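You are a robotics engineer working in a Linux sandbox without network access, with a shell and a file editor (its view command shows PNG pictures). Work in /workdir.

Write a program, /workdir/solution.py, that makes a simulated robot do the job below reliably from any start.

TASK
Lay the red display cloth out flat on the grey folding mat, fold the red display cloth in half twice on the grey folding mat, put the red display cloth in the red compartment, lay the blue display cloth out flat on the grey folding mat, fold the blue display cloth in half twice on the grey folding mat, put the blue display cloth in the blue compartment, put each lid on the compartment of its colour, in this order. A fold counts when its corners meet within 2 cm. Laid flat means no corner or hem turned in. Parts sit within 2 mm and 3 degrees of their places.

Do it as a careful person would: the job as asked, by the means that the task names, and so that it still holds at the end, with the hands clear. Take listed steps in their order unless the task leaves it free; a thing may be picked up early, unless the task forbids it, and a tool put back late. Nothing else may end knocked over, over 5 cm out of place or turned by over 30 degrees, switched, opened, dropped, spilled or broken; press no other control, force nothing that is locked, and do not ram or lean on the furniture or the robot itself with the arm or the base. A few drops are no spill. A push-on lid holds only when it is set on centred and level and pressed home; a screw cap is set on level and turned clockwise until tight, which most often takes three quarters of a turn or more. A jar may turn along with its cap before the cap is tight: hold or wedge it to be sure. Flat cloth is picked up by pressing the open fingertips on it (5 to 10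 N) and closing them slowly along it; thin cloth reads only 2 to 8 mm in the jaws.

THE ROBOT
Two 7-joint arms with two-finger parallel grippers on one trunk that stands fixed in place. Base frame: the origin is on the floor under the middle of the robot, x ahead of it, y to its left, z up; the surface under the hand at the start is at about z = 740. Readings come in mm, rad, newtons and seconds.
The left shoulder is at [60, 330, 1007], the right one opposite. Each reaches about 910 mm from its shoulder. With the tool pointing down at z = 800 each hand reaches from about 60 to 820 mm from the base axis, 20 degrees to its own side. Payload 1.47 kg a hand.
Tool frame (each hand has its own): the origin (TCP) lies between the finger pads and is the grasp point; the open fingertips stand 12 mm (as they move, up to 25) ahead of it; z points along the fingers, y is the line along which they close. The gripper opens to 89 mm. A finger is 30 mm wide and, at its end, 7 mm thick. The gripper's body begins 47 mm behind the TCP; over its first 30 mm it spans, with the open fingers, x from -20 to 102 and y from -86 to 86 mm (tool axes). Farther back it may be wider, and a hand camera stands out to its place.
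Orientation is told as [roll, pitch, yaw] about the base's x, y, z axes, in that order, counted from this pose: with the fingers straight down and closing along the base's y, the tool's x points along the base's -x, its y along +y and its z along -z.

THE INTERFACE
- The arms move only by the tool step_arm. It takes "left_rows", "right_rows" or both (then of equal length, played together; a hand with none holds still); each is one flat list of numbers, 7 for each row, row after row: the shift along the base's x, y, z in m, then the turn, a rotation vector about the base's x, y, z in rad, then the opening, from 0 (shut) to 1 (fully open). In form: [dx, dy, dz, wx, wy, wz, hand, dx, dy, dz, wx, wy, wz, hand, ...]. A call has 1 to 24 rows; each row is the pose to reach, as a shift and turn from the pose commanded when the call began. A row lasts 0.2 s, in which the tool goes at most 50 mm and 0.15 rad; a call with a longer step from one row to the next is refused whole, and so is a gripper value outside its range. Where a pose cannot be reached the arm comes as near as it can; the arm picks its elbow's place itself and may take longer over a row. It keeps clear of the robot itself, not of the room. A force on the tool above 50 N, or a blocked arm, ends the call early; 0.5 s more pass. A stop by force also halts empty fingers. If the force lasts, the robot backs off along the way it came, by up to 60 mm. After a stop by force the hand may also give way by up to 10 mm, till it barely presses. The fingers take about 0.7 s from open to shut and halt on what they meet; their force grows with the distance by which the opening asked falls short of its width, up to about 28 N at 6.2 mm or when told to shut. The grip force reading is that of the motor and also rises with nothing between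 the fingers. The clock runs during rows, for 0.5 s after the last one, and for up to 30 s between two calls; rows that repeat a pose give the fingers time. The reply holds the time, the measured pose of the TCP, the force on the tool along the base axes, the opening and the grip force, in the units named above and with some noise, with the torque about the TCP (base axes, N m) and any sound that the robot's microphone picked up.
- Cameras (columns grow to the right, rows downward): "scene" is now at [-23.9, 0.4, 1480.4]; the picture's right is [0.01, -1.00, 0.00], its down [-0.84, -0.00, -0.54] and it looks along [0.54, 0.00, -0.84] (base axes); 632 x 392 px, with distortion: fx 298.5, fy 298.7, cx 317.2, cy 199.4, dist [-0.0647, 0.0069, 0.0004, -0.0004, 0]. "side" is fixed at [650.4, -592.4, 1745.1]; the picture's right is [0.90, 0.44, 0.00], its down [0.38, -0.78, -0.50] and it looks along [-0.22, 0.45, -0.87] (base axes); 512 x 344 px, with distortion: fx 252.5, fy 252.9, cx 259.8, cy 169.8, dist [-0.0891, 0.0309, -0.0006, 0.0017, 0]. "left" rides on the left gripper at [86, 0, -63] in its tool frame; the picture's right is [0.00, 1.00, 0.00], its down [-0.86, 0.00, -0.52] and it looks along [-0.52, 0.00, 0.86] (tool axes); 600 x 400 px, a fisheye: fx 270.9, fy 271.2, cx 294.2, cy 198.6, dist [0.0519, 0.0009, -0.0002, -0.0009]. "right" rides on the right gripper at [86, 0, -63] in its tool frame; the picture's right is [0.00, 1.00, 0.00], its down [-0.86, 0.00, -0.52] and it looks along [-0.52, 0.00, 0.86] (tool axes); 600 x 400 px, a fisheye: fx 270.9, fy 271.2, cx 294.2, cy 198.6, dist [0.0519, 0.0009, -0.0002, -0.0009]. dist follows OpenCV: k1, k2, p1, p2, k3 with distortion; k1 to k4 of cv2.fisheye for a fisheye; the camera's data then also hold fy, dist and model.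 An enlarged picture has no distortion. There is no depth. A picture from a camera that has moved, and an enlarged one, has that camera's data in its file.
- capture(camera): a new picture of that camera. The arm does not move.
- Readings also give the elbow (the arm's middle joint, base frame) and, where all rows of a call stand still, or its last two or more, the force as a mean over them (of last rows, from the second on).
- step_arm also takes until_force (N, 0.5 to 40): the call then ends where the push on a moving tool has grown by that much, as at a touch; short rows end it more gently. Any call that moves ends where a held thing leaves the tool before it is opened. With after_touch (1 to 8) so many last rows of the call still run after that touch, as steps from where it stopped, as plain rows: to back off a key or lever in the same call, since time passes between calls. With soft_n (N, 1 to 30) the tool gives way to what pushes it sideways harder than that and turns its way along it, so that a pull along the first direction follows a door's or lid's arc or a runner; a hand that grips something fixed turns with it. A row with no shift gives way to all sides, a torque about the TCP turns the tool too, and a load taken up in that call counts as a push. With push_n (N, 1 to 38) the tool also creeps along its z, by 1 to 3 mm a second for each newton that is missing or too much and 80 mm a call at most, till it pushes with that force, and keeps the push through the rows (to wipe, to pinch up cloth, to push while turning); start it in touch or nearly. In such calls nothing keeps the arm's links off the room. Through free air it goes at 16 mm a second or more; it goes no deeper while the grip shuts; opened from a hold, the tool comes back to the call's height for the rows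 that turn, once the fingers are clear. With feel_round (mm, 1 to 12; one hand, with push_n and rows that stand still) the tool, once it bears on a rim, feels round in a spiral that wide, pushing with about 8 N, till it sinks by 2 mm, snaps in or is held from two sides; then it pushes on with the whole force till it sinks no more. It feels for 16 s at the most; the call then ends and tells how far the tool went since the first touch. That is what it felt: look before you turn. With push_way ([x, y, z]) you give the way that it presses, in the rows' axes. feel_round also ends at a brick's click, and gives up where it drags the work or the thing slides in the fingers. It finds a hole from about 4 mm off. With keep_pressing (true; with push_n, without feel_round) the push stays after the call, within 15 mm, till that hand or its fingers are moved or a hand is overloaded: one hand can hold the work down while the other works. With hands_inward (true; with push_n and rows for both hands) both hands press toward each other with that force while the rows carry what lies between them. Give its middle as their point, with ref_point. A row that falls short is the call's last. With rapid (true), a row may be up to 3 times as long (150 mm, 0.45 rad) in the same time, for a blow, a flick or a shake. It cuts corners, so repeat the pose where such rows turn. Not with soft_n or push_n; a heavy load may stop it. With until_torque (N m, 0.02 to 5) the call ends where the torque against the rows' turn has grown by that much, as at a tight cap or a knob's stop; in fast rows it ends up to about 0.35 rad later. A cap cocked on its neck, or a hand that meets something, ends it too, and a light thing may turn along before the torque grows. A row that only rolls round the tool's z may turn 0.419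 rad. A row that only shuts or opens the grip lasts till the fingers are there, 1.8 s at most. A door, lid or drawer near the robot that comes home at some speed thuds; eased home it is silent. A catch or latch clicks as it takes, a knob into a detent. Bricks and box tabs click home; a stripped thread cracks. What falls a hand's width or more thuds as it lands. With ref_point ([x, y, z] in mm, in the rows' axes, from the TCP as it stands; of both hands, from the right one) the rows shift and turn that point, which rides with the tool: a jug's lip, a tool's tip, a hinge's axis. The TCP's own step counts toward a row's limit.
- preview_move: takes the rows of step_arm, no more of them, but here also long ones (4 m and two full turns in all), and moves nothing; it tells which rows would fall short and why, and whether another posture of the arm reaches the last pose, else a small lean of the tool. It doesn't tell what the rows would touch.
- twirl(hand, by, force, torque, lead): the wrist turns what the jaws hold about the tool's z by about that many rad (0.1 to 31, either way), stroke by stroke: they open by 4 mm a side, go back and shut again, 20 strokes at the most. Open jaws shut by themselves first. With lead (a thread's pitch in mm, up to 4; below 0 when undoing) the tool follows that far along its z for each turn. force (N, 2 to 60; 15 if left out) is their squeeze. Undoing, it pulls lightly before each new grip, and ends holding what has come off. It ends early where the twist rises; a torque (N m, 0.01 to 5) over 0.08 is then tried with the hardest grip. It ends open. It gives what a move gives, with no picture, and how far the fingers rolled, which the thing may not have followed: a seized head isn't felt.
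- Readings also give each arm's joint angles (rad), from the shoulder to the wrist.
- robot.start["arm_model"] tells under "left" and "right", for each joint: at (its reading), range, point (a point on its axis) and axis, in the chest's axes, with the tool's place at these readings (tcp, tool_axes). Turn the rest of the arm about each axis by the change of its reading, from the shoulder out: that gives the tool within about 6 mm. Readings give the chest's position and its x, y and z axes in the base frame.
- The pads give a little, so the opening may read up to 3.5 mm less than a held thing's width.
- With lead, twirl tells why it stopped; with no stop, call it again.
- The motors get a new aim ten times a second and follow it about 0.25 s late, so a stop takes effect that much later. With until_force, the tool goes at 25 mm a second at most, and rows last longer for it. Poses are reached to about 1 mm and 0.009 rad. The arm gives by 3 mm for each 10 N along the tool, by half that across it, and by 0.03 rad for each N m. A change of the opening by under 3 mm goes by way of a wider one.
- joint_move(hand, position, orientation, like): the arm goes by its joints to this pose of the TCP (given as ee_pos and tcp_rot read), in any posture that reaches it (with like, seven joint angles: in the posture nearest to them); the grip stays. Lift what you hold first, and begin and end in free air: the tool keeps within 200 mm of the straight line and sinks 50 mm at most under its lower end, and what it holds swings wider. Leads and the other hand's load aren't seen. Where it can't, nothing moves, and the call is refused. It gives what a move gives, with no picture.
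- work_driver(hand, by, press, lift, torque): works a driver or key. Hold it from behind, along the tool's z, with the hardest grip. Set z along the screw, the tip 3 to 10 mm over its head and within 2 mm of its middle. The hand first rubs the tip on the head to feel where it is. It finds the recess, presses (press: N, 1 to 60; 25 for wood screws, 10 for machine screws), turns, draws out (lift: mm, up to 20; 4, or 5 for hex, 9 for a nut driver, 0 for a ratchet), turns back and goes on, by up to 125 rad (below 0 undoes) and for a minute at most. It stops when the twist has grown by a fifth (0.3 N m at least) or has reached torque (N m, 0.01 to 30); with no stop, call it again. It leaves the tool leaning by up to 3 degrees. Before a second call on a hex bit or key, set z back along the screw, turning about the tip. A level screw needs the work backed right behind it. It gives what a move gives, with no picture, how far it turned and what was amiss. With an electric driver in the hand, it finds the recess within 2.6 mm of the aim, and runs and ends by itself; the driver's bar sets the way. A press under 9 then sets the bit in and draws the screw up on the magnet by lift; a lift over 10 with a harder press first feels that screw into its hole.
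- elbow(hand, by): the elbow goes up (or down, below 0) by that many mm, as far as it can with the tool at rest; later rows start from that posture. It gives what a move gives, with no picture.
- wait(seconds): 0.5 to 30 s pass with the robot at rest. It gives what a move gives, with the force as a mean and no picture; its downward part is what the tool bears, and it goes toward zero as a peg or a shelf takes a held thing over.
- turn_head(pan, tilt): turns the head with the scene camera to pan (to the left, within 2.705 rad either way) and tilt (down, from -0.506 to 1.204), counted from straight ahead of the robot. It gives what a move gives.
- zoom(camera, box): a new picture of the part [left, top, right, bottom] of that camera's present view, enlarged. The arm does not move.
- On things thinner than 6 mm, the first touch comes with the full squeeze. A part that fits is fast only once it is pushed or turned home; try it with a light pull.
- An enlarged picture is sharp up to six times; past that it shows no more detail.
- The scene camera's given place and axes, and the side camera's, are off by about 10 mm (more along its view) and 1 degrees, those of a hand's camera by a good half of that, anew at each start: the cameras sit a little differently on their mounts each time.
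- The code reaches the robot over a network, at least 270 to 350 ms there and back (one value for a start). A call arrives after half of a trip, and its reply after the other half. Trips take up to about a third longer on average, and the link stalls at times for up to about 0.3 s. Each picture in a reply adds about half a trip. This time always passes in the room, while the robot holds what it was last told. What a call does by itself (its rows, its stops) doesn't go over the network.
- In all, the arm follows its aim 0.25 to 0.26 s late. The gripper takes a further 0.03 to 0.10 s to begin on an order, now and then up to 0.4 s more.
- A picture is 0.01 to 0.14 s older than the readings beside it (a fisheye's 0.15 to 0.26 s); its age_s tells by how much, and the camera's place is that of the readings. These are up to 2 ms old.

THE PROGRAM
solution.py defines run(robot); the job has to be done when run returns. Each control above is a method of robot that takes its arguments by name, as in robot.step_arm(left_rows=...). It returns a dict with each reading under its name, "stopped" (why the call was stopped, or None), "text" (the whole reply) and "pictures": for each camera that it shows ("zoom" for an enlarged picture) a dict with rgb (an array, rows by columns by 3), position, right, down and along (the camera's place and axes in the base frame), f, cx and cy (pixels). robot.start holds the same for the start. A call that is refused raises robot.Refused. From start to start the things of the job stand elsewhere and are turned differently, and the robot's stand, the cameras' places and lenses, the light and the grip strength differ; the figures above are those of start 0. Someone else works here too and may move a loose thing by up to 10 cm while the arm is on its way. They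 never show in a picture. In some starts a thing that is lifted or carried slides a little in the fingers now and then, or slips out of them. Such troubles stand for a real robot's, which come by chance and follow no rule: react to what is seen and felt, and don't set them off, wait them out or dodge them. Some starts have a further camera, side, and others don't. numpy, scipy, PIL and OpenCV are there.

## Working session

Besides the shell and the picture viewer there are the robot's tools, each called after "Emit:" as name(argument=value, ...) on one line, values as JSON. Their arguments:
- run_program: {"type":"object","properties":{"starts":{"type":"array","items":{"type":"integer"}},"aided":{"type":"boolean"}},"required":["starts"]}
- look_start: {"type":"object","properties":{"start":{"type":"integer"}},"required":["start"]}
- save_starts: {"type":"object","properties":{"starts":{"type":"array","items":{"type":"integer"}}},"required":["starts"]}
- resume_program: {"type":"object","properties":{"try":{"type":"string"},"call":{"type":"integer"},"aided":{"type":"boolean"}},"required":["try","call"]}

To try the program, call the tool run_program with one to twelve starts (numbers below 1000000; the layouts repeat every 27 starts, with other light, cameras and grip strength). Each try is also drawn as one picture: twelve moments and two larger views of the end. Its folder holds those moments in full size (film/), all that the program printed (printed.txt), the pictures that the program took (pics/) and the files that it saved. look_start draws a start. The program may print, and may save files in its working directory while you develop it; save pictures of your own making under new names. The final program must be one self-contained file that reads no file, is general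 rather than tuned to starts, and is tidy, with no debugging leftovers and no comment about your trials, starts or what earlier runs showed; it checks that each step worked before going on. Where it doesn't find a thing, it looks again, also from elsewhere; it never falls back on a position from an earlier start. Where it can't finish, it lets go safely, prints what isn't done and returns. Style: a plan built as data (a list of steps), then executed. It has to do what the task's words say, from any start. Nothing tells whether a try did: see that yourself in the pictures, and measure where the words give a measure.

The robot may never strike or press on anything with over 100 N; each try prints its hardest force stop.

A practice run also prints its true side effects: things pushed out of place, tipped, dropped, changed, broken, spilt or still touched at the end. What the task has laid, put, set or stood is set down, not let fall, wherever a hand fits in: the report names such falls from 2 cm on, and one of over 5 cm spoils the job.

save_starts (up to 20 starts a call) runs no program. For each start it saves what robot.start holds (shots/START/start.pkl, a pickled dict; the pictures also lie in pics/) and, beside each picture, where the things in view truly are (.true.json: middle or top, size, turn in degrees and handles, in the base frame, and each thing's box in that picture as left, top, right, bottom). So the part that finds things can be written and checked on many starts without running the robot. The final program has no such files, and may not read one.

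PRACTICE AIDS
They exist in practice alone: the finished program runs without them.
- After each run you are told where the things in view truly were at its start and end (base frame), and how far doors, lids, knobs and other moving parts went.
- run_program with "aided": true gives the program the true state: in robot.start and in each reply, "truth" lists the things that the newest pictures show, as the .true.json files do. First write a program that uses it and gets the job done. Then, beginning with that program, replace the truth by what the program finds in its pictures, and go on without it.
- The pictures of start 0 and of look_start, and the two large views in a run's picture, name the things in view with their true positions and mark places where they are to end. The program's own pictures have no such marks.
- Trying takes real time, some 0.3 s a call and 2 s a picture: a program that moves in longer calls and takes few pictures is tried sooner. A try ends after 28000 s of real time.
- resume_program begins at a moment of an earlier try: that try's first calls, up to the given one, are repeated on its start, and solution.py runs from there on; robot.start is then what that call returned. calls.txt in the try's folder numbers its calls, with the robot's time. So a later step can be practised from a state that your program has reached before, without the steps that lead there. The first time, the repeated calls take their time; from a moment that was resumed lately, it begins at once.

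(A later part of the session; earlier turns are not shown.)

```bash
cd /workdir; cat dev/job.py | sed -n 1,380p
```

```text
# ---------------------------------------------------------------- the steps

HEAD_TURNS = ((0.0, 0.0), (0.45, 0.0), (-0.45, 0.0), (0.0, -0.3))
EMPTY_WIDTH, PACKET_WIDTH, PROPPED_WIDTH, BUNCHED_WIDTH = 0.6, 2.95, 6.8, 8.8
FLATTEN_ROUNDS = 12
PAT = True
MAT_MARGIN, BOX_MARGIN = 2.0, 4.5
# By the number of layers: the height of the finger that pins them, and how much higher the stroking finger is.
PIN_HEIGHT, STROKE_CLEARANCE = {1: -0.6, 2: -0.5, 4: 2.2}, {1: 2.5, 2: 5.8, 4: 5.3}
# A fold goes through stations, each a share of the way and a height. It ends with the hand leaning ahead by lean and the
# fingertips at height over the mat. lead, ahead and to the left, makes up for what the hem falls short when it is let go.
FOLD_RISE, FOLD_FALL = ((0.1, 36), (0.3, 72), (0.5, 84)), ((0.65, 76), (0.85, 46), (0.97, 20))
Fold = namedtuple("Fold", "layers lean height lead")
FIRST_FOLD = Fold(2, 0.0, 10.4, {"left": (5, 0), "right": (0, 0)})
SECOND_FOLD = Fold(4, 0.85, 36, dict.fromkeys(HANDS, (2, -10)))
FROM_OPEN_CORNER, OFF_THE_MIDDLE = 69, 26
# The folded cloth's way into the box: how far short of its place the hand is, and how high over the box's floor.
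TO_THE_WALL, OVER_THE_WALL, DOWN_INSIDE = ((185, 41),), ((145, 60), (50, 62)), ((5, 36), (0, 10))
CAMERAS_OUT = {hand: SIDE[hand] * np.pi / 2 for hand in HANDS}
SEATED_Z = BOX_TOP + LID_THICKNESS - PLUG_DEPTH
LID_NUDGES = ((0, 0), (0, 0), (1, 1), (-1, -1), (1, -1), (-1, 1))


class Job:
    """The steps of the plan. Each one checks its result and raises Setback if that isn't right."""

    def __init__(self, robot):
        self.robot = robot
        self.arms = Arms(robot)
        self.eyes = Eyes(robot, self.arms)
        self.mat = self.box = self.work = self.cloth = self.layers = self.view = self.lid_taken_at = None
        self.cloth_outline = {}

    # Finding things

    def head_views(self, xy):
        """Views from the head, the first one aimed at xy and the others round it."""
        for pan, tilt in HEAD_TURNS:
            aim = np.array([heading(xy) + pan, min(np.arctan2(740, np.linalg.norm(xy)), 1.15) + tilt])
            if distance(aim, self.arms.reading["head pan, tilt"]) > 0.1:
                self.arms.reading = self.robot.turn_head(pan=float(aim[0]), tilt=float(aim[1]))
            yield self.eyes.look("scene")

    def overviews(self, xy, hand):
        """Wide views of the table round xy: from the head, from the hand, then from the head again as it turns."""
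        from_head = self.head_views(self.mat.xy)
        yield next(from_head)
        for facing in (-0.8, 0.8):
            yield self.look_down(xy, hand=hand, height=450, facing=self.arms.bearing(hand, xy) + facing)
        yield from from_head

    def look_down(self, xy, radius=None, hand=None, height=410, facing=None, offset=(0.0, 0.0)):
        arms = self.arms
        hand = hand or min(HANDS, key=lambda hand: arms.range_to(hand, xy))
        if facing is None:
            facing = np.clip(arms.pose[hand].facing, arms.bearing(hand, xy) - 1.8, arms.bearing(hand, xy) + 1.8)
        arms.travel({hand: arms.vantage(hand, xy, height, facing, offset), OTHER[hand]: arms.aside(OTHER[hand], xy)})
        return self.eyes.look(hand, ring(xy, radius) if radius else None)

    def survey(self):
        """Finds the mat and uses it to true up the cameras and the fingertips' height."""
        arms = self.arms
        ahead = np.array([540.0, 0.0])
        arms.travel({hand: arms.aside(hand, ahead).shifted(z=100) for hand in HANDS})
        for view in self.head_views(ahead):
            mat = find_mat(view)
            if mat:
                break
        else:
            raise Setback("the mat is not to be seen")
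        pictures = [("scene", self.eyes.look("scene", ring(mat.xy, 290)).picture)]
        for hand in HANDS:
            bearing = arms.bearing(hand, mat.xy)
            for facing in bearing + np.sign(arms.pose[hand].facing - bearing) * np.array([2.0, 0.0, -2.0]):
                pictures.append((hand, self.look_down(mat.xy, 260, hand, 390, facing, 150 * towards(facing)).picture))
        self.mat, seen = self.eyes.calibrate(pictures, mat)
        if min(seen) < 0.3:
            raise Setback("the cameras do not agree about the mat")
        self.work = Spot(*self.mat.at(np.clip(self.mat.local((480, 0)), (-46, -12), (35, 5))), self.mat.yaw)
        hover = {hand: Pose(self.work.at((-60, SIDE[hand] * 95)), MAT_Z + 12, SIDE[hand] * 1.4, opening=30) for hand in HANDS}
        arms.travel(hover)
        for hand, pose in hover.items():
            if not arms.attempt({hand: pose.shifted(z=-24)}, speed=8, until_force=3):
                raise Setback("the mat was not felt")
            arms.height_error[hand] += arms.pose[hand].z - MAT_Z
            arms.take_bearings([hand])
            arms.move({hand: pose})
        self.see_box()

    def search_cloth(self, colour):
        self.clear_view(self.mat.xy)
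        for view in self.overviews(self.mat.at((0, 250)), "left"):
            found = {each_colour: find_cloth(view, each_colour, self.mat.xy, 600, 3, self.box) for each_colour in COLOURS}
            self.cloth_outline.update({name: outline for name, outline in found.items() if outline is not None})
            if found[colour] is not None:
                return found[colour].mean(axis=0)
        return None

    def see_cloth(self, colour, near=None, radius=215, **vantage):
        """Looks at the cloth from above, and searches for it if it is not wholly within the radius.

        The right hand looks if it can: if it made way, it might carry cloth that clings to a finger over the box.
        """
        for missed in range(4):
            near = self.search_cloth(colour) if near is None else near
            if near is None:
                break
            view = self.look_down(near, radius, "right" if self.arms.range_to("right", near) < 700 else "left", **vantage)
            outline = find_cloth(view, colour, near, radius + 20, 1, self.box)
            if outline is not None and np.linalg.norm(outline - near, axis=1).max() < radius:
                self.cloth_outline[colour], self.cloth, self.view = outline, Cloth(outline), view
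                return self.cloth
            if (outline is None and not missed) or missed == 2:
                self.strip_fingers()
            near, radius = None if outline is None else enclosing(outline)[0].xy, 230
        raise Unfolded(f"the {colour} cloth is not to be seen on the table")

    def see_box(self, hand="right"):
        """Measures the box from above, and searches for it if it is not where it was."""
        for _ in range(3):
            if self.box is None:
                self.clear_view(self.mat.at((0, -200)))
                sights = (find_box(view, self.mat.xy) for view in self.overviews(self.mat.at((0, -280)), hand))
                self.box = next((box for box, seen in sights if seen > 0.55), None)
            if self.box:
                view = self.look_down(self.box.xy, 230, hand, 380, self.facing_along(hand, self.box.xy, self.box.yaw + np.pi / 2))
                box, seen = BOX.fit(view, self.box)
                self.box = box if seen > 0.65 else None
            if self.box:
                return view
        raise Setback("the box is not to be seen")

    def box_stands(self, leeway):
        """Whether the head still sees the box where it was measured."""
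        box, seen = BOX.fit(self.eyes.look("scene", ring(self.box.xy, 230)), self.box, (10, 4))
        return seen > 0.3 and distance(box.xy, self.box.xy) < leeway and abs(box.yaw - self.box.yaw) < leeway / 170

    def clear_view(self, xy):
        self.arms.travel({hand: self.arms.aside(hand, xy).shifted(z=130) for hand in HANDS})

    def facing_along(self, hand, xy, direction):
        bearing = self.arms.bearing(hand, xy)
        options = [facing for facing in direction + np.pi * np.arange(-3, 4) if abs(facing - bearing) < WRIST_ROLL - 0.3]
        return min(options, key=lambda facing: abs(facing - self.arms.pose[hand].facing))

    # Handling cloth

    def ground(self, xy):
        return MAT_Z if (np.abs(self.mat.local(xy)) < MAT.size / 2 + 22).all() else TABLE_Z

    def astride(self, grip, facing):
        """The pose with one finger on the cloth and the other beside its hem."""
        depth, margin, _, tilt, *_ = grip.pinch
        xy = grip.xy + grip.inward * (depth - margin) / 2
        facing += wrap(heading(grip.inward) + np.pi / 2 - facing, np.pi)
        return Pose(xy, self.ground(xy), facing, tilt * grip.inward, depth + margin)

    @staticmethod
    def closed(grip, pose):
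        """The pose in which the fingers meet that began astride the grip."""
        return pose.shifted(grip.inward * pose.opening * (grip.pinch.meet - 0.5)).but(opening=3.3, lean=grip.inward * grip.pinch.last_tilt)

    def effort(self, hand, grip, pose):
        """How awkward a pinch is for the arm; infinite if it is too much so, or if the box or the mat's edge is in the way."""
        rock = self.arms.rock(hand, [pose, self.closed(grip, pose)])
        fits = (rock is not None and self.arms.range_to(hand, pose.xy) > NEAREST_REACH and self.arms.can_face(hand, pose)
                and not self.stubs_on_box(grip, pose) and not self.stubs_on_mat(grip))
        return 6 * np.linalg.norm(rock) if fits else np.inf

    def stubs_on_box(self, grip, pose):
        room = 20 + 25 * np.abs(self.box.axes @ grip.inward)
        return grip.pinch.meet != PLEAT.meet and (np.abs(self.box.local(pose.xy)) < BOX.size / 2 + room).all()

    def stubs_on_mat(self, grip):
        """Whether the inner finger would begin on the table and run into the mat's edge."""
        first, last = ((np.abs(self.mat.local(grip.xy + depth * grip.inward + np.outer((-0.5, 0.5), FINGER_WIDTH * across(grip.inward))))
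                        - MAT.size / 2).max(axis=1).min() for depth in (grip.pinch.depth, -grip.pinch.margin))
        return first > -5 and last < min(4, first - 3)

    def deal_out(self, grips):
        """Gives the grips to the hands. Returns the grips and poses by hand, or None if the arms can't take them."""
        options = []
        if len(grips) == 1:
            for hand, extra in (("left", 0), ("right", 4)):
                pose = self.astride(grips[0], self.facing_along(hand, grips[0].xy, heading(grips[0].inward) + np.pi / 2))
                options.append((self.effort(hand, grips[0], pose) + extra, {hand: grips[0]}, {hand: pose}))
        for (left, right), cameras_out in product(permutations(grips, 2), product((1, -1), repeat=2)):
            turn = wrap(heading(left.xy - right.xy) - np.pi / 2)
            dealt = {"left": left, "right": right}
            poses = {hand: self.astride(dealt[hand], turn + out * SIDE[hand] * np.pi / 2) for hand, out in zip(HANDS, cameras_out)}
            if abs(turn) < 2.0 and self.arms.clearance(poses) > 14:
                effort = sum(self.effort(hand, dealt[hand], poses[hand]) for hand in HANDS)
                with suppress(Setback):
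                    if effort < np.inf and self.arms.route(self.pinch_stages(dealt, poses)[0]):
                        options.append((effort + abs(turn) - 0.3 * sum(cameras_out), dealt, poses))
        effort, *best = min(options, key=lambda option: option[0], default=(np.inf,))
        return best if effort < np.inf else None

    def pinch_stages(self, grips, poses):
        """The poses of a pinch, each by hand: above the cloth, pressed on it, and with the fingers met."""
        arms = self.arms
        above, pressed, met = {}, {}, {}
        for hand, pose in poses.items():
            stages = [pose, pose, self.closed(grips[hand], pose)]
            rock = arms.rock(hand, stages)
            if rock is None or self.stubs_on_box(grips[hand], pose):
                raise Unfolded("the cloth lies out of reach")
            press = grips[hand].pinch.skim or -2 - arms.range_to(hand, pose.xy) / 130
            above[hand], pressed[hand], met[hand] = (stage.but(lean=stage.lean + rock).shifted(30 * rock, z)
                                                     for stage, z in zip(stages, (20, press, press)))
        return above, pressed, met

    def pinch(self, grips, poses):
        """Presses the fingers down astride the hem, closes them slowly and lifts it a little."""
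        arms = self.arms
        above, pressed, met = self.pinch_stages(grips, poses)
        arms.approach(above)
        arms.take_bearings(poses)
        shut = each(met, lambda pose: pose.but(opening=0).shifted(z=1))
        stopped = arms.attempt((pressed, 5), (met, max(pose.opening for pose in poses.values()) / 4),
                               (each(met, lambda pose: pose.shifted(z=1)), 3))
        for shift in (3, 6, -3):
            propped = {hand: pose.shifted(grips[hand].inward * shift) for hand, pose in met.items()
                       if arms.width(hand) > PROPPED_WIDTH and grips[hand].pinch.meet == 0}
            if stopped or propped:
                shut.update(each(propped, lambda pose: pose.but(opening=0)))
                closing = {hand: pose.but(opening=met[hand].opening) for hand, pose in shut.items()}
                stopped = arms.attempt(({**closing, **each(propped, lambda pose: pose.but(opening=17).shifted(z=1))}, 3), (closing, 4))
        raised = {hand: pose.shifted(grips[hand].inward * 12 * abs(grips[hand].pinch.meet - 0.5), 24) for hand, pose in shut.items()}
        if arms.attempt(shut, (shut, 3), raised, speed=80):
            arms.move(raised, least_rows=2)
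        self.check_holding(poses)

    def check_holding(self, hands):
        if min(map(self.arms.width, hands)) < EMPTY_WIDTH:
            raise Setback("the cloth is not in the fingers")

    def release(self, hands, away, opening=16):
        """Opens the fingers a little and draws them off the hem."""
        self.check_holding(hands)
        opened = {hand: self.arms.pose[hand].shifted(3 * away).but(opening=opening) for hand in hands}
        self.arms.move((opened, 3), (each(opened, lambda pose: pose.shifted(8 * away - 35 * pose.lean, 40 - 20 * np.linalg.norm(pose.lean))), 3))

    def put_back(self, grips, layers):
        """Sets a hem that was badly pinched down again and strokes it flat."""
        way = unit(sum(grip.inward for grip in grips.values()))
        held = {hand: self.arms.pose[hand].shifted(-6 * way).but(z=MAT_Z + 10, lean=(0, 0)) for hand in grips}
        self.arms.move(held, least_rows=2)
        self.release(grips, -way, 22)
        self.stroke(grips, each(held, lambda pose: pose.facing), layers, 17 + max(grip.pinch.depth for grip in grips.values()))

    def stroke(self, hems, facings, layers, length=40):
        """Pins the cloth with one finger while the other one, just clear of it, strokes the hem out flat."""
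        arms = self.arms

        def spread(opening, clear=STROKE_CLEARANCE[layers]):
            lean = min(clear / (opening + FINGER_THICKNESS + 2), 0.2)
            return {hand: Pose(hem.xy + hem.inward * (length + 11 - opening / 2), MAT_Z + PIN_HEIGHT[layers],
                               self.astride(hem, facings[hand]).facing, -lean * hem.inward, opening) for hand, hem in hems.items()}

        above = each(spread(length / 4), lambda pose: pose.shifted(z=34))
        if max(distance(pose.xy, arms.pose[hand].xy) for hand, pose in above.items()) < 90:
            arms.move(above, least_rows=3)
        else:
            arms.approach(above)
        arms.take_bearings(hems)
        peeled = spread(length + 16, 8)
        arms.move((spread(length / 4), 4), spread(0.43 * length), spread(0.68 * length), spread(length - 4), spread(length, 0),
                  (spread(length, 0), 4), spread(length + 3, 6), peeled, (each(peeled, lambda pose: pose.shifted(z=32)), 4), least_rows=2)

    def smooth_corners(self, cloth):
        """Strokes out the corners that are turned in, from behind their flaps, or else the hem that was last held."""
        cuts = cloth.corners_cut()
        if cuts.max() < CUT_CORNER - 1:
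            self.stroke({hand: cloth.side_grip(NEAR, SIDE[hand] * 15) for hand in HANDS}, CAMERAS_OUT, 1)
        for hand, k in (("left", NEAR_LEFT), ("left", FAR_LEFT), ("right", FAR_RIGHT), ("right", NEAR_RIGHT)):
            if cuts[k] >= CUT_CORNER - 1:
                corner, length = cloth.corners()[k], np.clip(2.7 * cuts[k] + 8, 40, 72)
                inward = unit(cloth.middle - corner)
                self.stroke({hand: Grip(corner + max(0, 2 * cuts[k] - 48) * inward, inward)}, CAMERAS_OUT, 1, length)

    def let_go(self):
        """Sets down whatever the hands still hold, a lid where it came from and cloth on the mat, and opens them."""
        arms = self.arms
        holding = {hand: pose for hand, pose in arms.pose.items() if pose.opening == 0 and arms.width(hand) >= EMPTY_WIDTH}
        with suppress(Setback, self.robot.Refused):
            if holding and self.lid_taken_at:
                arms.travel({"right": self.lid_taken_at.shifted(z=15)})
                arms.attempt({"right": self.lid_taken_at.shifted(z=-2)}, speed=20, until_force=4)
            elif holding:
                inward = self.mat.axes[1] * max(0, -110 - min(self.mat.local(pose.xy)[1] for pose in holding.values()))
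                if inward.any():
                    arms.travel(each(arms.pose, lambda pose: pose.shifted(inward).but(z=max(pose.z, CLEAR_Z))))
                arms.attempt(each(holding, lambda pose: pose.shifted(inward).but(z=MAT_Z + 12)), speed=120)
        self.lid_taken_at = None
        arms.attempt(each(arms.pose, lambda pose: pose.but(opening=max(pose.opening, 40)).shifted(z=4)), least_rows=3)

    def strip_fingers(self):
        """Frees cloth that may have caught on a finger: each hand trails over the mat and lifts off while the other presses."""
        arms = self.arms
        for hand in HANDS:
            other, side = OTHER[hand], SIDE[hand]
            high = Pose(self.work.at((0, -side * 130)), MAT_Z + 1.4 * CLOTH_SIDE, CAMERAS_OUT[hand], opening=30)
            low = high.but(xy=self.work.at((0, side * 115)), z=MAT_Z + 12)
            pin = Pose(self.work.at((0, -side * 92)), MAT_Z - 4, CAMERAS_OUT[other], opening=30)
            arms.approach({hand: high})
            arms.move({hand: high.shifted(z=-130)}, {hand: low})
            arms.travel({other: pin.shifted(z=30)})
            arms.attempt({other: pin}, speed=15, until_force=5)
            arms.attempt({hand: low.shifted(z=230)}, until_force=8)

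    # Laying out flat

    def lay_flat(self, colour):
        """Hangs the cloth from ever better grips and drags it down on the mat till it lies flat."""
        near = self.cloth_outline[colour].mean(axis=0) if colour in self.cloth_outline else None
        let_go, spreads, misses, slips = [], [], 0, 0
        for done in range(FLATTEN_ROUNDS):
            cloth = self.see_cloth(colour, near)
            if self.in_the_way(OTHER[colour]):
                self.pull_aside(OTHER[colour])
                cloth = self.see_cloth(colour)
            if cloth.lies_open() and self.on_mat(cloth) and not cloth.lies_flat(-1):
                self.smooth_corners(cloth)
                cloth = self.see_cloth(colour, cloth.middle)
            if cloth.lies_flat(min(done / 4, 2)) and self.on_mat(cloth):
                return
            options = cloth.pairs(let_go, spreads) + cloth.single_grips([*let_go, *self.cloth_outline.get(OTHER[colour], [])[::10]])
            grips, poses = self.first_to_suit(options, deeper(HEM, misses % 4))
            try:
                if done < 2 and cloth.lies_folded() and self.on_mat(cloth, 150, 30):
                    spreads, (near, let_go) = [cloth.spread], self.unfold(cloth)
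                elif slips % 3 == 2:
                    spreads, slips = [], slips + 1
                    near, let_go = self.pull_free(colour, cloth)
                else:
                    spreads = spreads + [cloth.spread] if len(grips) == 2 else []
                    self.pinch(grips, poses)
                    slips += 1
                    near, let_go = self.spread_out() if len(grips) == 2 else self.drag_out(colour, *grips)
                misses = slips = 0
            except Setback as setback:
                print(f"Trying again: {setback}.")
                near = np.mean([self.arms.pose[hand].xy for hand in grips] + [cloth.middle], axis=0)
                let_go, misses = [grip.xy for grip in grips.values()] * 2, misses + 1
                self.let_go()
        raise Setback(f"the {colour} cloth does not come flat")

    def first_to_suit(self, options, pinch=HEM):
        for grips in options:
            dealt = self.deal_out([grip._replace(pinch=pinch) for grip in grips])
            if dealt:
                return dealt
        raise Setback("the cloth lies out of reach")

    def in_the_way(self, colour):
        """Whether the last look showed a cloth that is still to be done on the middle of the mat."""
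        top = TopView(self.view, self.work.at((10, 0)), 145, MAT_Z, 3)
        return colour in self.cloth_outline and any(True for _ in top.patches(colour, 300))

    def pull_aside(self, colour):
        cloth = self.see_cloth(colour)
        grips, poses = self.first_to_suit(sorted(cloth.single_grips([]), key=lambda option: -option[0].xy[1]))
        self.pinch(grips, poses)
        for hand in grips:
            held = self.arms.pose[hand].but(lean=(0, 0))
            goal = held.but(xy=self.work.at((110, 420 if hand == "left" else 200)), z=MAT_Z + 12)
            self.arms.move({hand: held.shifted(z=60)}, {hand: goal.shifted(z=60), OTHER[hand]: self.arms.aside(OTHER[hand], goal.xy)},
                           {hand: goal})
        self.let_go()

    def on_mat(self, cloth, leeway=60, overhang=0):
        """Whether the cloth lies on the mat, and squarely enough before the robot to be folded."""
        return ((np.abs(self.mat.local(cloth.outline)) < MAT.size / 2 + overhang).all()
                and abs(wrap(cloth.yaw - self.work.yaw, np.pi / 2)) < 0.3 and distance(cloth.middle, self.work.xy) < leeway)

    def unfold(self, cloth):
        """Takes a folded cloth by the two ends of its topmost hem and spreads it, or first pulls it within reach for that."""
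```

```bash
cd /workdir; cat dev/job.py | sed -n 381,730p; cat dev/plan.py; cat dev/head.py
```

```text
        arms, in_four = self.arms, cloth.spread < 0.4
        grips = {hand: cloth.side_grip(LEFT, 19, TOP_OF[layers]) if in_four else cloth.side_grip(FAR, -SIDE[hand] * 17, TOP_OF[2])
                 for hand, layers in (("right", 4), ("left", 3))}
        poses = {hand: self.astride(grip, 0 if in_four else CAMERAS_OUT[hand]) for hand, grip in grips.items()}
        if not in_four:
            self.pinch(grips, poses)
            return self.spread_out()
        if self.effort("right", grips["right"], poses["right"]) == np.inf:
            pull = -120 * self.take_packet().inward
            arms.move({"right": arms.pose["right"].shifted(pull, -8)}, speed=150)
            self.release(["right"], unit(pull), 22)
            return cloth.middle + pull, []
        self.pinch(grips, {"right": poses["right"]})
        right = arms.pose["right"].but(facing=CAMERAS_OUT["right"], lean=(0, 0))
        arms.move({"right": right.blend(arms.pose["right"], 0.6).shifted((-35, -30), 35)},
                  {"right": right.shifted((-80, -80), 15).but(lean=(0.1, 0.35))})
        self.pinch(grips, {"left": poses["left"]})
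        left = arms.pose["left"].shifted((-50, 0), 70).but(facing=CAMERAS_OUT["left"], lean=(0, 0))
        arms.move({"left": left, "right": right.but(xy=left.xy - (0, 206), z=left.z)})
        return self.spread_out()

    def pull_free(self, colour, cloth):
        """Slides a cloth that can't be lifted, as it has caught on the mat, over the mat's edge and drags it out from there."""
        grip = Grip(cloth.middle, self.mat.axes[0], deeper(PLEAT, 3))
        self.pinch({"left": grip}, {"left": self.astride(grip, CAMERAS_OUT["left"])})
        self.arms.move({"left": self.arms.pose["left"].but(xy=self.work.at((-30, 400)), lean=(0, 0))}, speed=60)
        return self.drag_out(colour, "left")

    def drag_out(self, colour, hand):
        """Hangs the cloth from one hand and trails it across the mat. Returns its middle and where it was let go."""
        def crowding(lane):
            other = self.cloth_outline.get(OTHER[colour])
            room = np.inf if other is None else cdist(np.linspace(*lane, 9), other).min()
            return max(0, 120 - room) + max(0, self.arms.range_to(hand, lane[1]) - 680) + max(0, 330 - self.arms.range_to(hand, lane[0]))

        side = SIDE[hand]
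        start, end = min(((self.mat.at((a, 65 + side * 195)), self.mat.at((b, 65 - side * 160)))
                          for a in (-60, -100, -140, -20, 20) for b in (-40, -90, -140)), key=crowding)
        way = unit(end - start)
        held = self.arms.pose[hand].but(lean=(0, 0))
        hanging = held.but(xy=start, z=MAT_Z + 1.5 * CLOTH_SIDE, facing=self.facing_along(hand, (start + end) / 2, heading(way) + np.pi / 2))
        self.arms.move({hand: held.shifted(z=120)},
                       {hand: held.blend(hanging, 0.4).but(z=hanging.z), OTHER[hand]: self.arms.aside(OTHER[hand], end)},
                       {hand: hanging})
        self.check_holding([hand])
        self.arms.move({hand: hanging.but(xy=start + 15 * way, z=hanging.z - 60)},
                       {hand: hanging.but(xy=end, z=MAT_Z + 8)}, speed=220)
        self.release([hand], way)
        return end - 0.6 * CLOTH_SIDE * way, [end + 15 * way]

    def spread_out(self):
        """Stretches the cloth between the hands and trails it toward the robot. Returns as drag_out does."""
        arms, work = self.arms, self.work
        held = dict(arms.pose)
        middle, gap = (held["left"].xy + held["right"].xy) / 2, held["left"].xy - held["right"].xy
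        turn, span, aside = wrap(work.yaw + np.pi / 2 - heading(gap)), np.linalg.norm(gap) - 8, 0.0
        facings = {hand: pose.facing + turn + wrap(work.yaw + np.pi / 2 - pose.facing - turn, np.pi) for hand, pose in held.items()}

        def abreast(ahead, height):
            return {hand: Pose(work.at((ahead, aside + SIDE[hand] * span / 2)), MAT_Z + height, facings[hand],
                               -SIDE[hand] * splay * work.axes[1]) for hand in HANDS}

        def swung(t):
            frame = Spot(*(middle + t * (work.xy - middle)), work.yaw - (1 - t) * turn)
            return {hand: held[hand].blend(pose, t).but(xy=frame.at((0, SIDE[hand] * span / 2)), z=pose.z - 200 * (1 - t) ** 2)
                    for hand, pose in abreast(0, 280).items()}

        for splay in (0, 0.15, 0.3):
            swing = [swung(t) for t in np.linspace(0, 1, 6)]
            if arms.keeps_apart(arms.rows(swing)):
                break
        arms.move(*swing)
        self.check_holding(HANDS)
        narrowest, span = span, 1.45 * CLOTH_SIDE
        arms.attempt(abreast(0, 280), speed=22, until_force=2.5)
        self.check_holding(HANDS)
        span = max(narrowest, distance(arms.pose["left"].xy, arms.pose["right"].xy) - 8)
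        end, aside = 22 - CLOTH_SIDE / 2, max(0.0, span - CLOTH_SIDE) / 2
        arms.move(abreast(10, 280), abreast(end + 300, 275), abreast(end + 285, 225), abreast(end + 55, 40), abreast(end, 15), speed=200)
        self.release(HANDS, -work.axes[0])
        return work.at((-15, aside)), [work.at((end - 15, aside + SIDE[hand] * (span / 2 + 15))) for hand in HANDS]

    # Folding

    def fold_over(self, colour, grips, poses, corners, flap, fold):
        """Pinches a hem and carries it in an arc onto the opposite corners, which are measured again on the way.

        corners tells by hand which one it holds and which one it aims at. flap is the length of hem in the fingers,
        less what has slipped where they read thin. Returns the corners that it has covered.
        """
        arms = self.arms
        self.pinch(grips, poses)
        held = {hand: arms.pose[hand].but(lean=(0, 0)) for hand in poses}
        facings, way = each(held, lambda pose: pose.facing), unit(sum(grip.inward for grip in grips.values()))
        if max(map(arms.width, poses)) > BUNCHED_WIDTH:
            self.put_back(grips, fold.layers // 2)
            raise Setback("the hem has bunched up in the fingers")
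        slipped = {hand: np.interp(arms.width(hand), (1.7, 2.5), (7, 0)) for hand in poses}
        beside = {hand: np.add(fold.lead[hand], (slipped[hand] - flap, (grips[hand].xy - own) @ across(way))) @ [way, across(way)]
                  for hand, (own, _) in corners.items()}
        goals = {hand: aim + beside[hand] for hand, (_, aim) in corners.items()}

        def arc(stations):
            return [{hand: pose.but(xy=pose.xy + t * (goals[hand] - pose.xy), z=MAT_Z + z, lean=-way * fold.lean * np.clip(3 * t - 1.5, 0, 1))
                     for hand, pose in held.items()} for t, z in stations]

        arms.move(*arc(FOLD_RISE), speed=150)
        self.check_holding(poses)
        covered = {hand: find_corner(self.eyes.look(hand), colour, aim - 15 * way, self.cloth.yaw, aim - self.cloth.middle, self.box)
                   for hand, (_, aim) in corners.items()}
        goals = {hand: corner + beside[hand] for hand, corner in covered.items()}
        radius = np.mean([distance(goals[hand], pose.xy) for hand, pose in held.items()]) / 2
        arms.move(*arc([(t, z) for t, z in FOLD_FALL if z > fold.height + 5]), speed=150)
        arms.take_bearings(poses)
        arms.move(*arc([(0.5 + np.sqrt(1 - (fold.height / radius) ** 2) / 2, fold.height)]), least_rows=2)
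        self.release(poses, way, 12 + 2 * fold.layers)
        self.stroke({hand: Grip(goal + flap * way, -way) for hand, goal in goals.items()}, facings, fold.layers, flap + 17)
        return list(covered.values())

    def fold(self, colour, move, pinch, is_ready):
        """Makes the folding move, again if it fails and leaves the cloth as it was. Returns what the move returns."""
        for misses in range(4):
            if not is_ready(self.cloth) or not self.on_mat(self.cloth, 110, 12):
                break
            try:
                return move(colour, deeper(pinch, misses % 3), *self.cloth.corners())
            except Setback as setback:
                print(f"Trying again: {setback}.")
                self.let_go()
            self.see_cloth(colour, self.cloth.middle)
        raise Unfolded(f"the {colour} cloth no longer lies ready for it")

    def check_corners(self, colour, cloth, view, corners, z, hidden=(), margin=MAT_MARGIN):
        """Makes sure that the layers meet at the corners, with a margin for their thickness and for what can't be seen."""
        self.layers = {corner: cloth.layers(view, corner, z, hidden) for corner in corners}
        gap = max(pdist(points).max() for points in self.layers.values())
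        if gap > CORNERS_MEET - margin:
            raise Unfolded(f"the corners of the {colour} cloth are {gap:.0f} mm apart")

    def fold_once(self, colour):
        covered = self.fold(colour, self.halve, HEM, Cloth.lies_open)
        if not self.see_cloth(colour, self.cloth.middle).lies_halved():
            raise Unfolded(f"the {colour} cloth does not lie in half")
        self.check_corners(colour, self.cloth, self.view, (FAR_RIGHT, FAR_LEFT), MAT_Z + 1, covered)

    def fold_again(self, colour):
        covered = self.fold(colour, self.quarter, TWO_LAYERS, Cloth.lies_halved)
        self.see_packet(colour, covered - self.mat.axes.sum(axis=0) * CLOTH_SIDE / 4, covered + self.layers[FAR_LEFT][2:] + (1, 2))

    def see_packet(self, colour, near, hidden=()):
        """Looks at the twice folded cloth from above its open corner and makes sure that it is well folded."""
        if not self.see_cloth(colour, near, 130, height=330, offset=(50, 70)).lies_quartered():
            raise Unfolded(f"the {colour} cloth does not lie in four")
        self.check_corners(colour, self.cloth, self.view, (FAR_LEFT,), MAT_Z + 1, hidden)

    def halve(self, colour, pinch, near_right, far_right, far_left, near_left):
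        grips = {hand: self.cloth.side_grip(NEAR, SIDE[hand] * 15, pinch) for hand in HANDS}
        poses = {hand: self.astride(grip, CAMERAS_OUT[hand]) for hand, grip in grips.items()}
        corners = {"left": (near_left, far_left), "right": (near_right, far_right)}
        return self.fold_over(colour, grips, poses, corners, pinch.depth - 3, FIRST_FOLD)

    def quarter(self, colour, pinch, near_right, far_right, far_left, near_left):
        """Folds the right half onto the left one and strokes the open corner down."""
        grip = self.cloth.side_grip(RIGHT, -FROM_OPEN_CORNER, pinch)
        pose = self.astride(grip, 0)
        hand = "left" if self.effort("left", grip, pose) == 0 else "right"
        if hand == "right":
            self.arms.travel({"left": self.arms.aside("left", far_left)})
        right, left = ((self.layers[corner].min(axis=0) + self.layers[corner].max(axis=0)) / 2 for corner in (FAR_RIGHT, FAR_LEFT))
        covered, = self.fold_over(colour, {hand: grip}, {hand: pose}, {hand: (far_right + right - left, far_left)}, pinch.depth, SECOND_FOLD)
        corner = Grip(covered, unit(across(grip.inward) - grip.inward))
        facing = self.facing_along(hand, corner.xy, heading(corner.inward) + np.pi / 2)
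        if PAT:
            down = Pose(corner.xy + 15 * corner.inward, MAT_Z + PIN_HEIGHT[4], facing, opening=9)
            self.arms.move(({hand: down.shifted(z=34)}, 3))
            self.arms.take_bearings([hand])
            self.arms.move(({hand: down}, 4), ({hand: down}, 8), ({hand: down.shifted(z=34)}, 4))
        else:
            self.stroke({hand: corner}, {hand: facing}, 4, 56)
        return covered

    # Putting away

    def compartment(self, colour):
        return Spot(*self.box.at(COMPARTMENT_AT[colour]), self.box.yaw)

    def take_packet(self):
        """Pinches the folded cloth by its first crease, in line with the open corner so that no layer lags behind."""
        grips = {"right": self.cloth.side_grip(NEAR, self.cloth.sides()[NEAR] / 2 - OFF_THE_MIDDLE, FOUR_LAYERS)}
        self.pinch(grips, each(grips, lambda grip: self.astride(grip, CAMERAS_OUT["right"])))
        if self.arms.width("right") < PACKET_WIDTH:
            self.put_back(grips, 4)
            raise Setback("the fingers did not get all the layers")
        return grips["right"]

    def carry_packet(self, colour, grip):
        """Swings the folded cloth round on the mat and trails it over the box's wall into its compartment."""
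        arms, hand, size = self.arms, "right", self.cloth.sides()

        def way(stations):
            goal, last = self.compartment(colour), grip.pinch.depth - size[RIGHT] / 2 - 9
            return [{hand: Pose(goal.at((2 - OFF_THE_MIDDLE + min(short, 100) / 9, last + short)), BOX_FLOOR + z, goal.yaw)}
                    for short, z in stations]

        held, at_the_wall = arms.pose[hand], way(TO_THE_WALL)[0][hand]
        turning = [{hand: held.blend(at_the_wall, turn).but(xy=held.xy + (at_the_wall.xy - held.xy) * shares - back * grip.inward)}
                   for turn, shares, back in ((0.15, (0, 0.1), 14), (0.4, (0.05, 0.3), 24), (0.78, (0.4, 0.6), 15), (1, (0.85, 0.85), 0))]
        arms.move(*turning, *way(TO_THE_WALL), speed=100)
        if not self.box_stands(11):
            box, seen = find_box(self.eyes.look("scene", ring(self.box.xy, 330)), self.box.xy)
            if seen > 0.4:
                self.box = box
                arms.move(*way(TO_THE_WALL), speed=100)
        self.check_holding([hand])
        arms.move(*way(OVER_THE_WALL), speed=100)
        arms.attempt(*way(DOWN_INSIDE), speed=100, until_force=6)
        self.release([hand], -0.4 * self.box.axes[1], 26)

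    def check_packet(self, colour):
        self.see_box()
        place = self.compartment(colour)
        view = self.look_down(place.xy, 135, "right", 330, 0.0, np.array([-45, 45]) @ place.axes)
        outline = find_packet(view, colour, place)
        if outline is None or not Cloth(outline).lies_quartered():
            raise Unfolded(f"the {colour} cloth does not lie folded in its compartment")
        self.check_corners(colour, Cloth(outline), view, (NEAR_LEFT,), BOX_FLOOR + 4, margin=BOX_MARGIN)

    def take_out(self, colour):
        """Pinches up a cloth that lies badly in its compartment and trails it back onto the mat."""
        place = self.compartment(colour)
        for local, skim in (((-34, 32), TOP_OF[4].skim), ((0, 0), None), ((20, 35), None), ((-25, 35), None)):
            grip = Grip(place.at(local), place.axes[0], PLEAT._replace(skim=skim))
            pose = self.astride(grip, self.facing_along("right", grip.xy, place.yaw + np.pi / 2)).but(z=BOX_FLOOR + (0 if skim else 2))
            with suppress(Setback):
                self.pinch({"right": grip}, {"right": pose})
                self.arms.move({"right": self.arms.pose["right"].shifted(z=120)}, speed=120)
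                self.drag_out(colour, "right")
                return

    def stow(self, colour):
        if colour in self.cloth_outline:
            self.see_box()
            self.see_packet(colour, self.cloth.middle)
            grip = self.take_packet()
            try:
                self.carry_packet(colour, grip)
            except Setback as setback:
                self.let_go()
                if self.box.local(self.arms.pose["right"].xy)[1] > BOX_SIZE[1] / 2:
                    raise Unfolded(setback) from None
            del self.cloth_outline[colour]
        try:
            self.check_packet(colour)
        except Unfolded:
            self.take_out(colour)
            raise

    # Lids

    def see_lid(self, colour):
        for view in self.overviews(self.box.at((0, -200)), "right"):
            lid = find_lid(view, colour, self.box.at((0, -150)), TABLE_Z + LID_THICKNESS)
            if lid:
                view = self.look_down(lid.xy, 190, "right", 300, self.arms.bearing("right", lid.xy))
                lid = find_lid(view, colour, lid.xy, np.clip(lid.z, TABLE_Z + LID_THICKNESS, BOX_TOP))
            if lid:
                return lid
        raise Setback(f"the {colour} lid is not to be seen")

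    def take_lid(self, lid):
        """Grips the lid by its knob, after a last look that it is still there, and lifts it. Returns it as lifted."""
        arms, hand = self.arms, "right"
        high = arms.reachable(hand, Pose(lid.xy, CLEAR_Z + 10, arms.bearing(hand, lid.xy), opening=60))
        arms.travel({hand: high.but(z=lid.z + 35)})
        close = lid.fit(self.eyes.look(hand))
        if close.seen < 0.4 or distance(close.middle, lid.middle) > 12:
            raise Setback(f"the {lid.colour} lid has moved")
        arms.take_bearings([hand])
        grasp = high.but(xy=close.xy, z=close.z + 2.5 + 30 * close.tilt, opening=45)
        self.lid_taken_at = grasp.but(opening=0)
        arms.move(({hand: grasp}, 4), ({hand: grasp.but(opening=18).shifted(z=0.4)}, 4), {hand: self.lid_taken_at})
        if arms.width(hand) < 12:
            raise Setback(f"the {lid.colour} lid's knob was missed")
        return self.carry_lid(close, close.moved((0, 0, 12), Rotation.identity()), speed=40)

    def carry_lid(self, lid, *goals, **options):
        """Moves the hand so that the lid in it goes through the goals. Returns where the lid then should be."""
        arms, hand = self.arms, "right"
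        arms.take_bearings([hand])
        start, waypoints = arms.pose[hand], []
        for goal in goals:
            turn = goal.turn * lid.turn.inv()
            waypoints.append({hand: Pose.of_tool(goal.middle + turn.apply(start.tcp - lid.middle), turn * start.rotation, start.facing, 0)})
        trouble = arms.attempt(*waypoints, **options)
        if arms.width(hand) < 12 or (trouble and "until_force" not in options):
            raise Setback(f"the {lid.colour} lid was not carried: {trouble}")
        end = arms.measured(hand)
        turn = end.rotation * start.rotation.inv()
        return lid.moved(end.tcp + turn.apply(lid.middle - start.tcp) - lid.middle, turn)

    def seat_lid(self, lid):
        """Lines the held lid up just over its compartment and presses it home."""
        def over_seat(height, nudge=(0, 0)):
            yaw = lid.yaw + wrap(self.box.yaw - lid.yaw, np.pi / 2)
            return Lid.level(lid.colour, Spot(*self.compartment(lid.colour).at(nudge), yaw), SEATED_Z + height)

        for nudge in LID_NUDGES:
            lid = self.carry_lid(lid, lid.moved((0, 0, SEATED_Z + 45 - lid.z), Rotation.identity()), over_seat(45), speed=130)
            if not self.box_stands(5):
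                back = dict(self.arms.pose)
                self.see_box("left")
                self.arms.travel(back)
                lid = self.carry_lid(lid.fit(self.eyes.look("right")), over_seat(45), speed=130)
            goal = over_seat(PLUG_DEPTH + 3, nudge)
            for _ in range(5):
                lid = lid.fit(self.eyes.look("right"))
                if distance(lid.xy, goal.xy) < 0.5 and abs(lid.z - goal.z) < 2 and (goal.turn * lid.turn.inv()).magnitude() < 0.012:
                    break
                lid = self.carry_lid(lid, goal, speed=40)
            lid = self.carry_lid(lid, over_seat(-6, nudge), speed=8, until_force=8).fit(self.eyes.look("right"))
            if lid.z < SEATED_Z + 2 and lid.tilt < 0.02:
                return
        raise Setback(f"the {lid.colour} lid does not go home")

    def lid_is_on(self, colour, view):
        seat = Lid.level(colour, self.compartment(colour), SEATED_Z)
        lid = seat.fit(view)
        return (lid.seen > 0.7 and distance(lid.xy, seat.xy) < 1.9 and -6 < lid.z - seat.z < 2
                and (lid.turn * seat.turn.inv()).magnitude() < 0.025)

    def put_lid(self, colour):
        if self.lid_is_on(colour, self.see_box()):
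            return
        self.seat_lid(self.take_lid(self.see_lid(colour)))
        opened = self.arms.pose["right"].but(opening=45).shifted(z=0.5)
        self.arms.move(({"right": opened}, 4), ({"right": opened.shifted(z=40)}, 3))
        self.lid_taken_at = None
        if not self.lid_is_on(colour, self.see_box()):
            raise Setback(f"the {colour} lid does not sit right")

    def withdraw(self):
        """Lifts the open hands clear of everything."""
        self.arms.attempt(each(self.arms.pose, lambda pose: pose.but(z=max(pose.z, TABLE_Z + 200))))


# ---------------------------------------------------------------- the plan

# back tells how many steps to go back when the cloth has come unfolded. After PATIENCE seconds nothing is done over.
Step = namedtuple("Step", "words action arguments tries back")
PATIENCE = 4000

PLAN = [
    Step("find the mat and the box", Job.survey, (), 3, 0),
    *(step for colour in COLOURS for step in (
        Step(f"lay the {colour} cloth out flat on the mat", Job.lay_flat, (colour,), 6, 0),
        Step(f"fold the {colour} cloth in half", Job.fold_once, (colour,), 15, 1),
        Step(f"fold the {colour} cloth in half again", Job.fold_again, (colour,), 15, 2),
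        Step(f"put the {colour} cloth in the {colour} compartment", Job.stow, (colour,), 15, 3))),
    *(Step(f"put the {colour} lid on the {colour} compartment", Job.put_lid, (colour,), 6, 0) for colour in COLOURS),
]


def run(robot):
    job, done, setbacks = Job(robot), 0, Counter()
    while done < len(PLAN):
        step = PLAN[done]
        try:
            step.action(job, *step.arguments)
            print(f"Done: {step.words}.")
            done += 1
        except (Setback, robot.Refused) as setback:
            print(f"Could not {step.words}: {setback}.")
            job.let_go()
            setbacks[step] += 1
            if setbacks[step] == step.tries or (step.action is not Job.put_lid and job.arms.reading["time_s"] > PATIENCE):
                break
            if isinstance(setback, Unfolded):
                done -= step.back
    job.withdraw()
    for step in PLAN[done:]:
        print(f"Not done: {step.words}.")
"""Flattens, folds and boxes two display cloths, then puts the lids on their compartments.

Lengths are in mm and angles in rad, in the robot's base frame.
"""
from collections import Counter, namedtuple
from contextlib import suppress
from copy import copy
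from itertools import permutations, product

import cv2
import numpy as np
from scipy.ndimage import gaussian_filter1d, minimum_filter1d
from scipy.optimize import least_squares
from scipy.signal import find_peaks
from scipy.spatial.distance import cdist, pdist
from scipy.spatial.transform import Rotation

# The things of the job
COLOURS = ("red", "blue")
TABLE_Z = 740.0
MAT_SIZE, MAT_Z = (400.0, 330.0), TABLE_Z + 2
BOX_SIZE, BOX_FLOOR, BOX_TOP = (352.0, 176.0), TABLE_Z + 6, TABLE_Z + 44
COMPARTMENT_SIDE, COMPARTMENT_AT = 164.0, {"red": (-88.0, 0.0), "blue": (88.0, 0.0)}
INLAY_SIDE, LID_THICKNESS, PLUG_DEPTH = 149.0, 12.0, 6.0
CLOTH_SIDE, CORNERS_MEET = 250.0, 20.0
CLEAR_Z = TABLE_Z + 95

# The robot
HANDS = ("left", "right")
SIDE = {"left": 1.0, "right": -1.0}
OTHER = {"left": "right", "right": "left", "red": "blue", "blue": "red"}
FULL_OPENING, FINGER_AHEAD, FINGER_WIDTH, FINGER_THICKNESS = 89.0, 26.0, 30.0, 7.0
CAMERA_AT = np.array([86.0, 0.0, -63.0])
CAMERA_AXES = np.array([[0.0, 1.0, 0.0], [-0.857, 0.0, -0.516], [-0.516, 0.0, 0.857]])
WRIST_BEHIND, WRIST_ASIDE, WRIST_REACH, WRIST_ROLL = 247.0, 76.0, 634.0, 2.55
NEAREST_REACH, WOUND_UP = 265.0, 0.7
HAND_BALLS = np.array([[0, 0, 5, 32], [0, 35, -55, 32], [0, -35, -55, 32], [0, 0, -110, 54], [0, 0, -165, 54],
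                       [0, 0, -215, 54], [0, 0, -265, 62], [86, 0, -63, 26], [66, 0, -105, 24], [-62, 0, -150, 28]])
ROW_TIME, ROW_TURN, ROWS_PER_CALL = 0.2, 0.14, 24


class Setback(Exception):
    """A step did not work out."""


class Unfolded(Setback):
    """The cloth has lost its shape and has to be laid out anew."""


def unit(v):
    v = np.asarray(v, float)
    return v / max(np.linalg.norm(v), 1e-9)


def distance(a, b):
    return float(np.linalg.norm(np.subtract(a, b)))


def heading(v):
    return float(np.arctan2(v[1], v[0]))


def towards(angle):
    return np.array([np.cos(angle), np.sin(angle)])


def across(v):
    return np.array([-v[1], v[0]])


def wrap(angle, period=2 * np.pi):
    return (angle + period / 2) % period - period / 2
```

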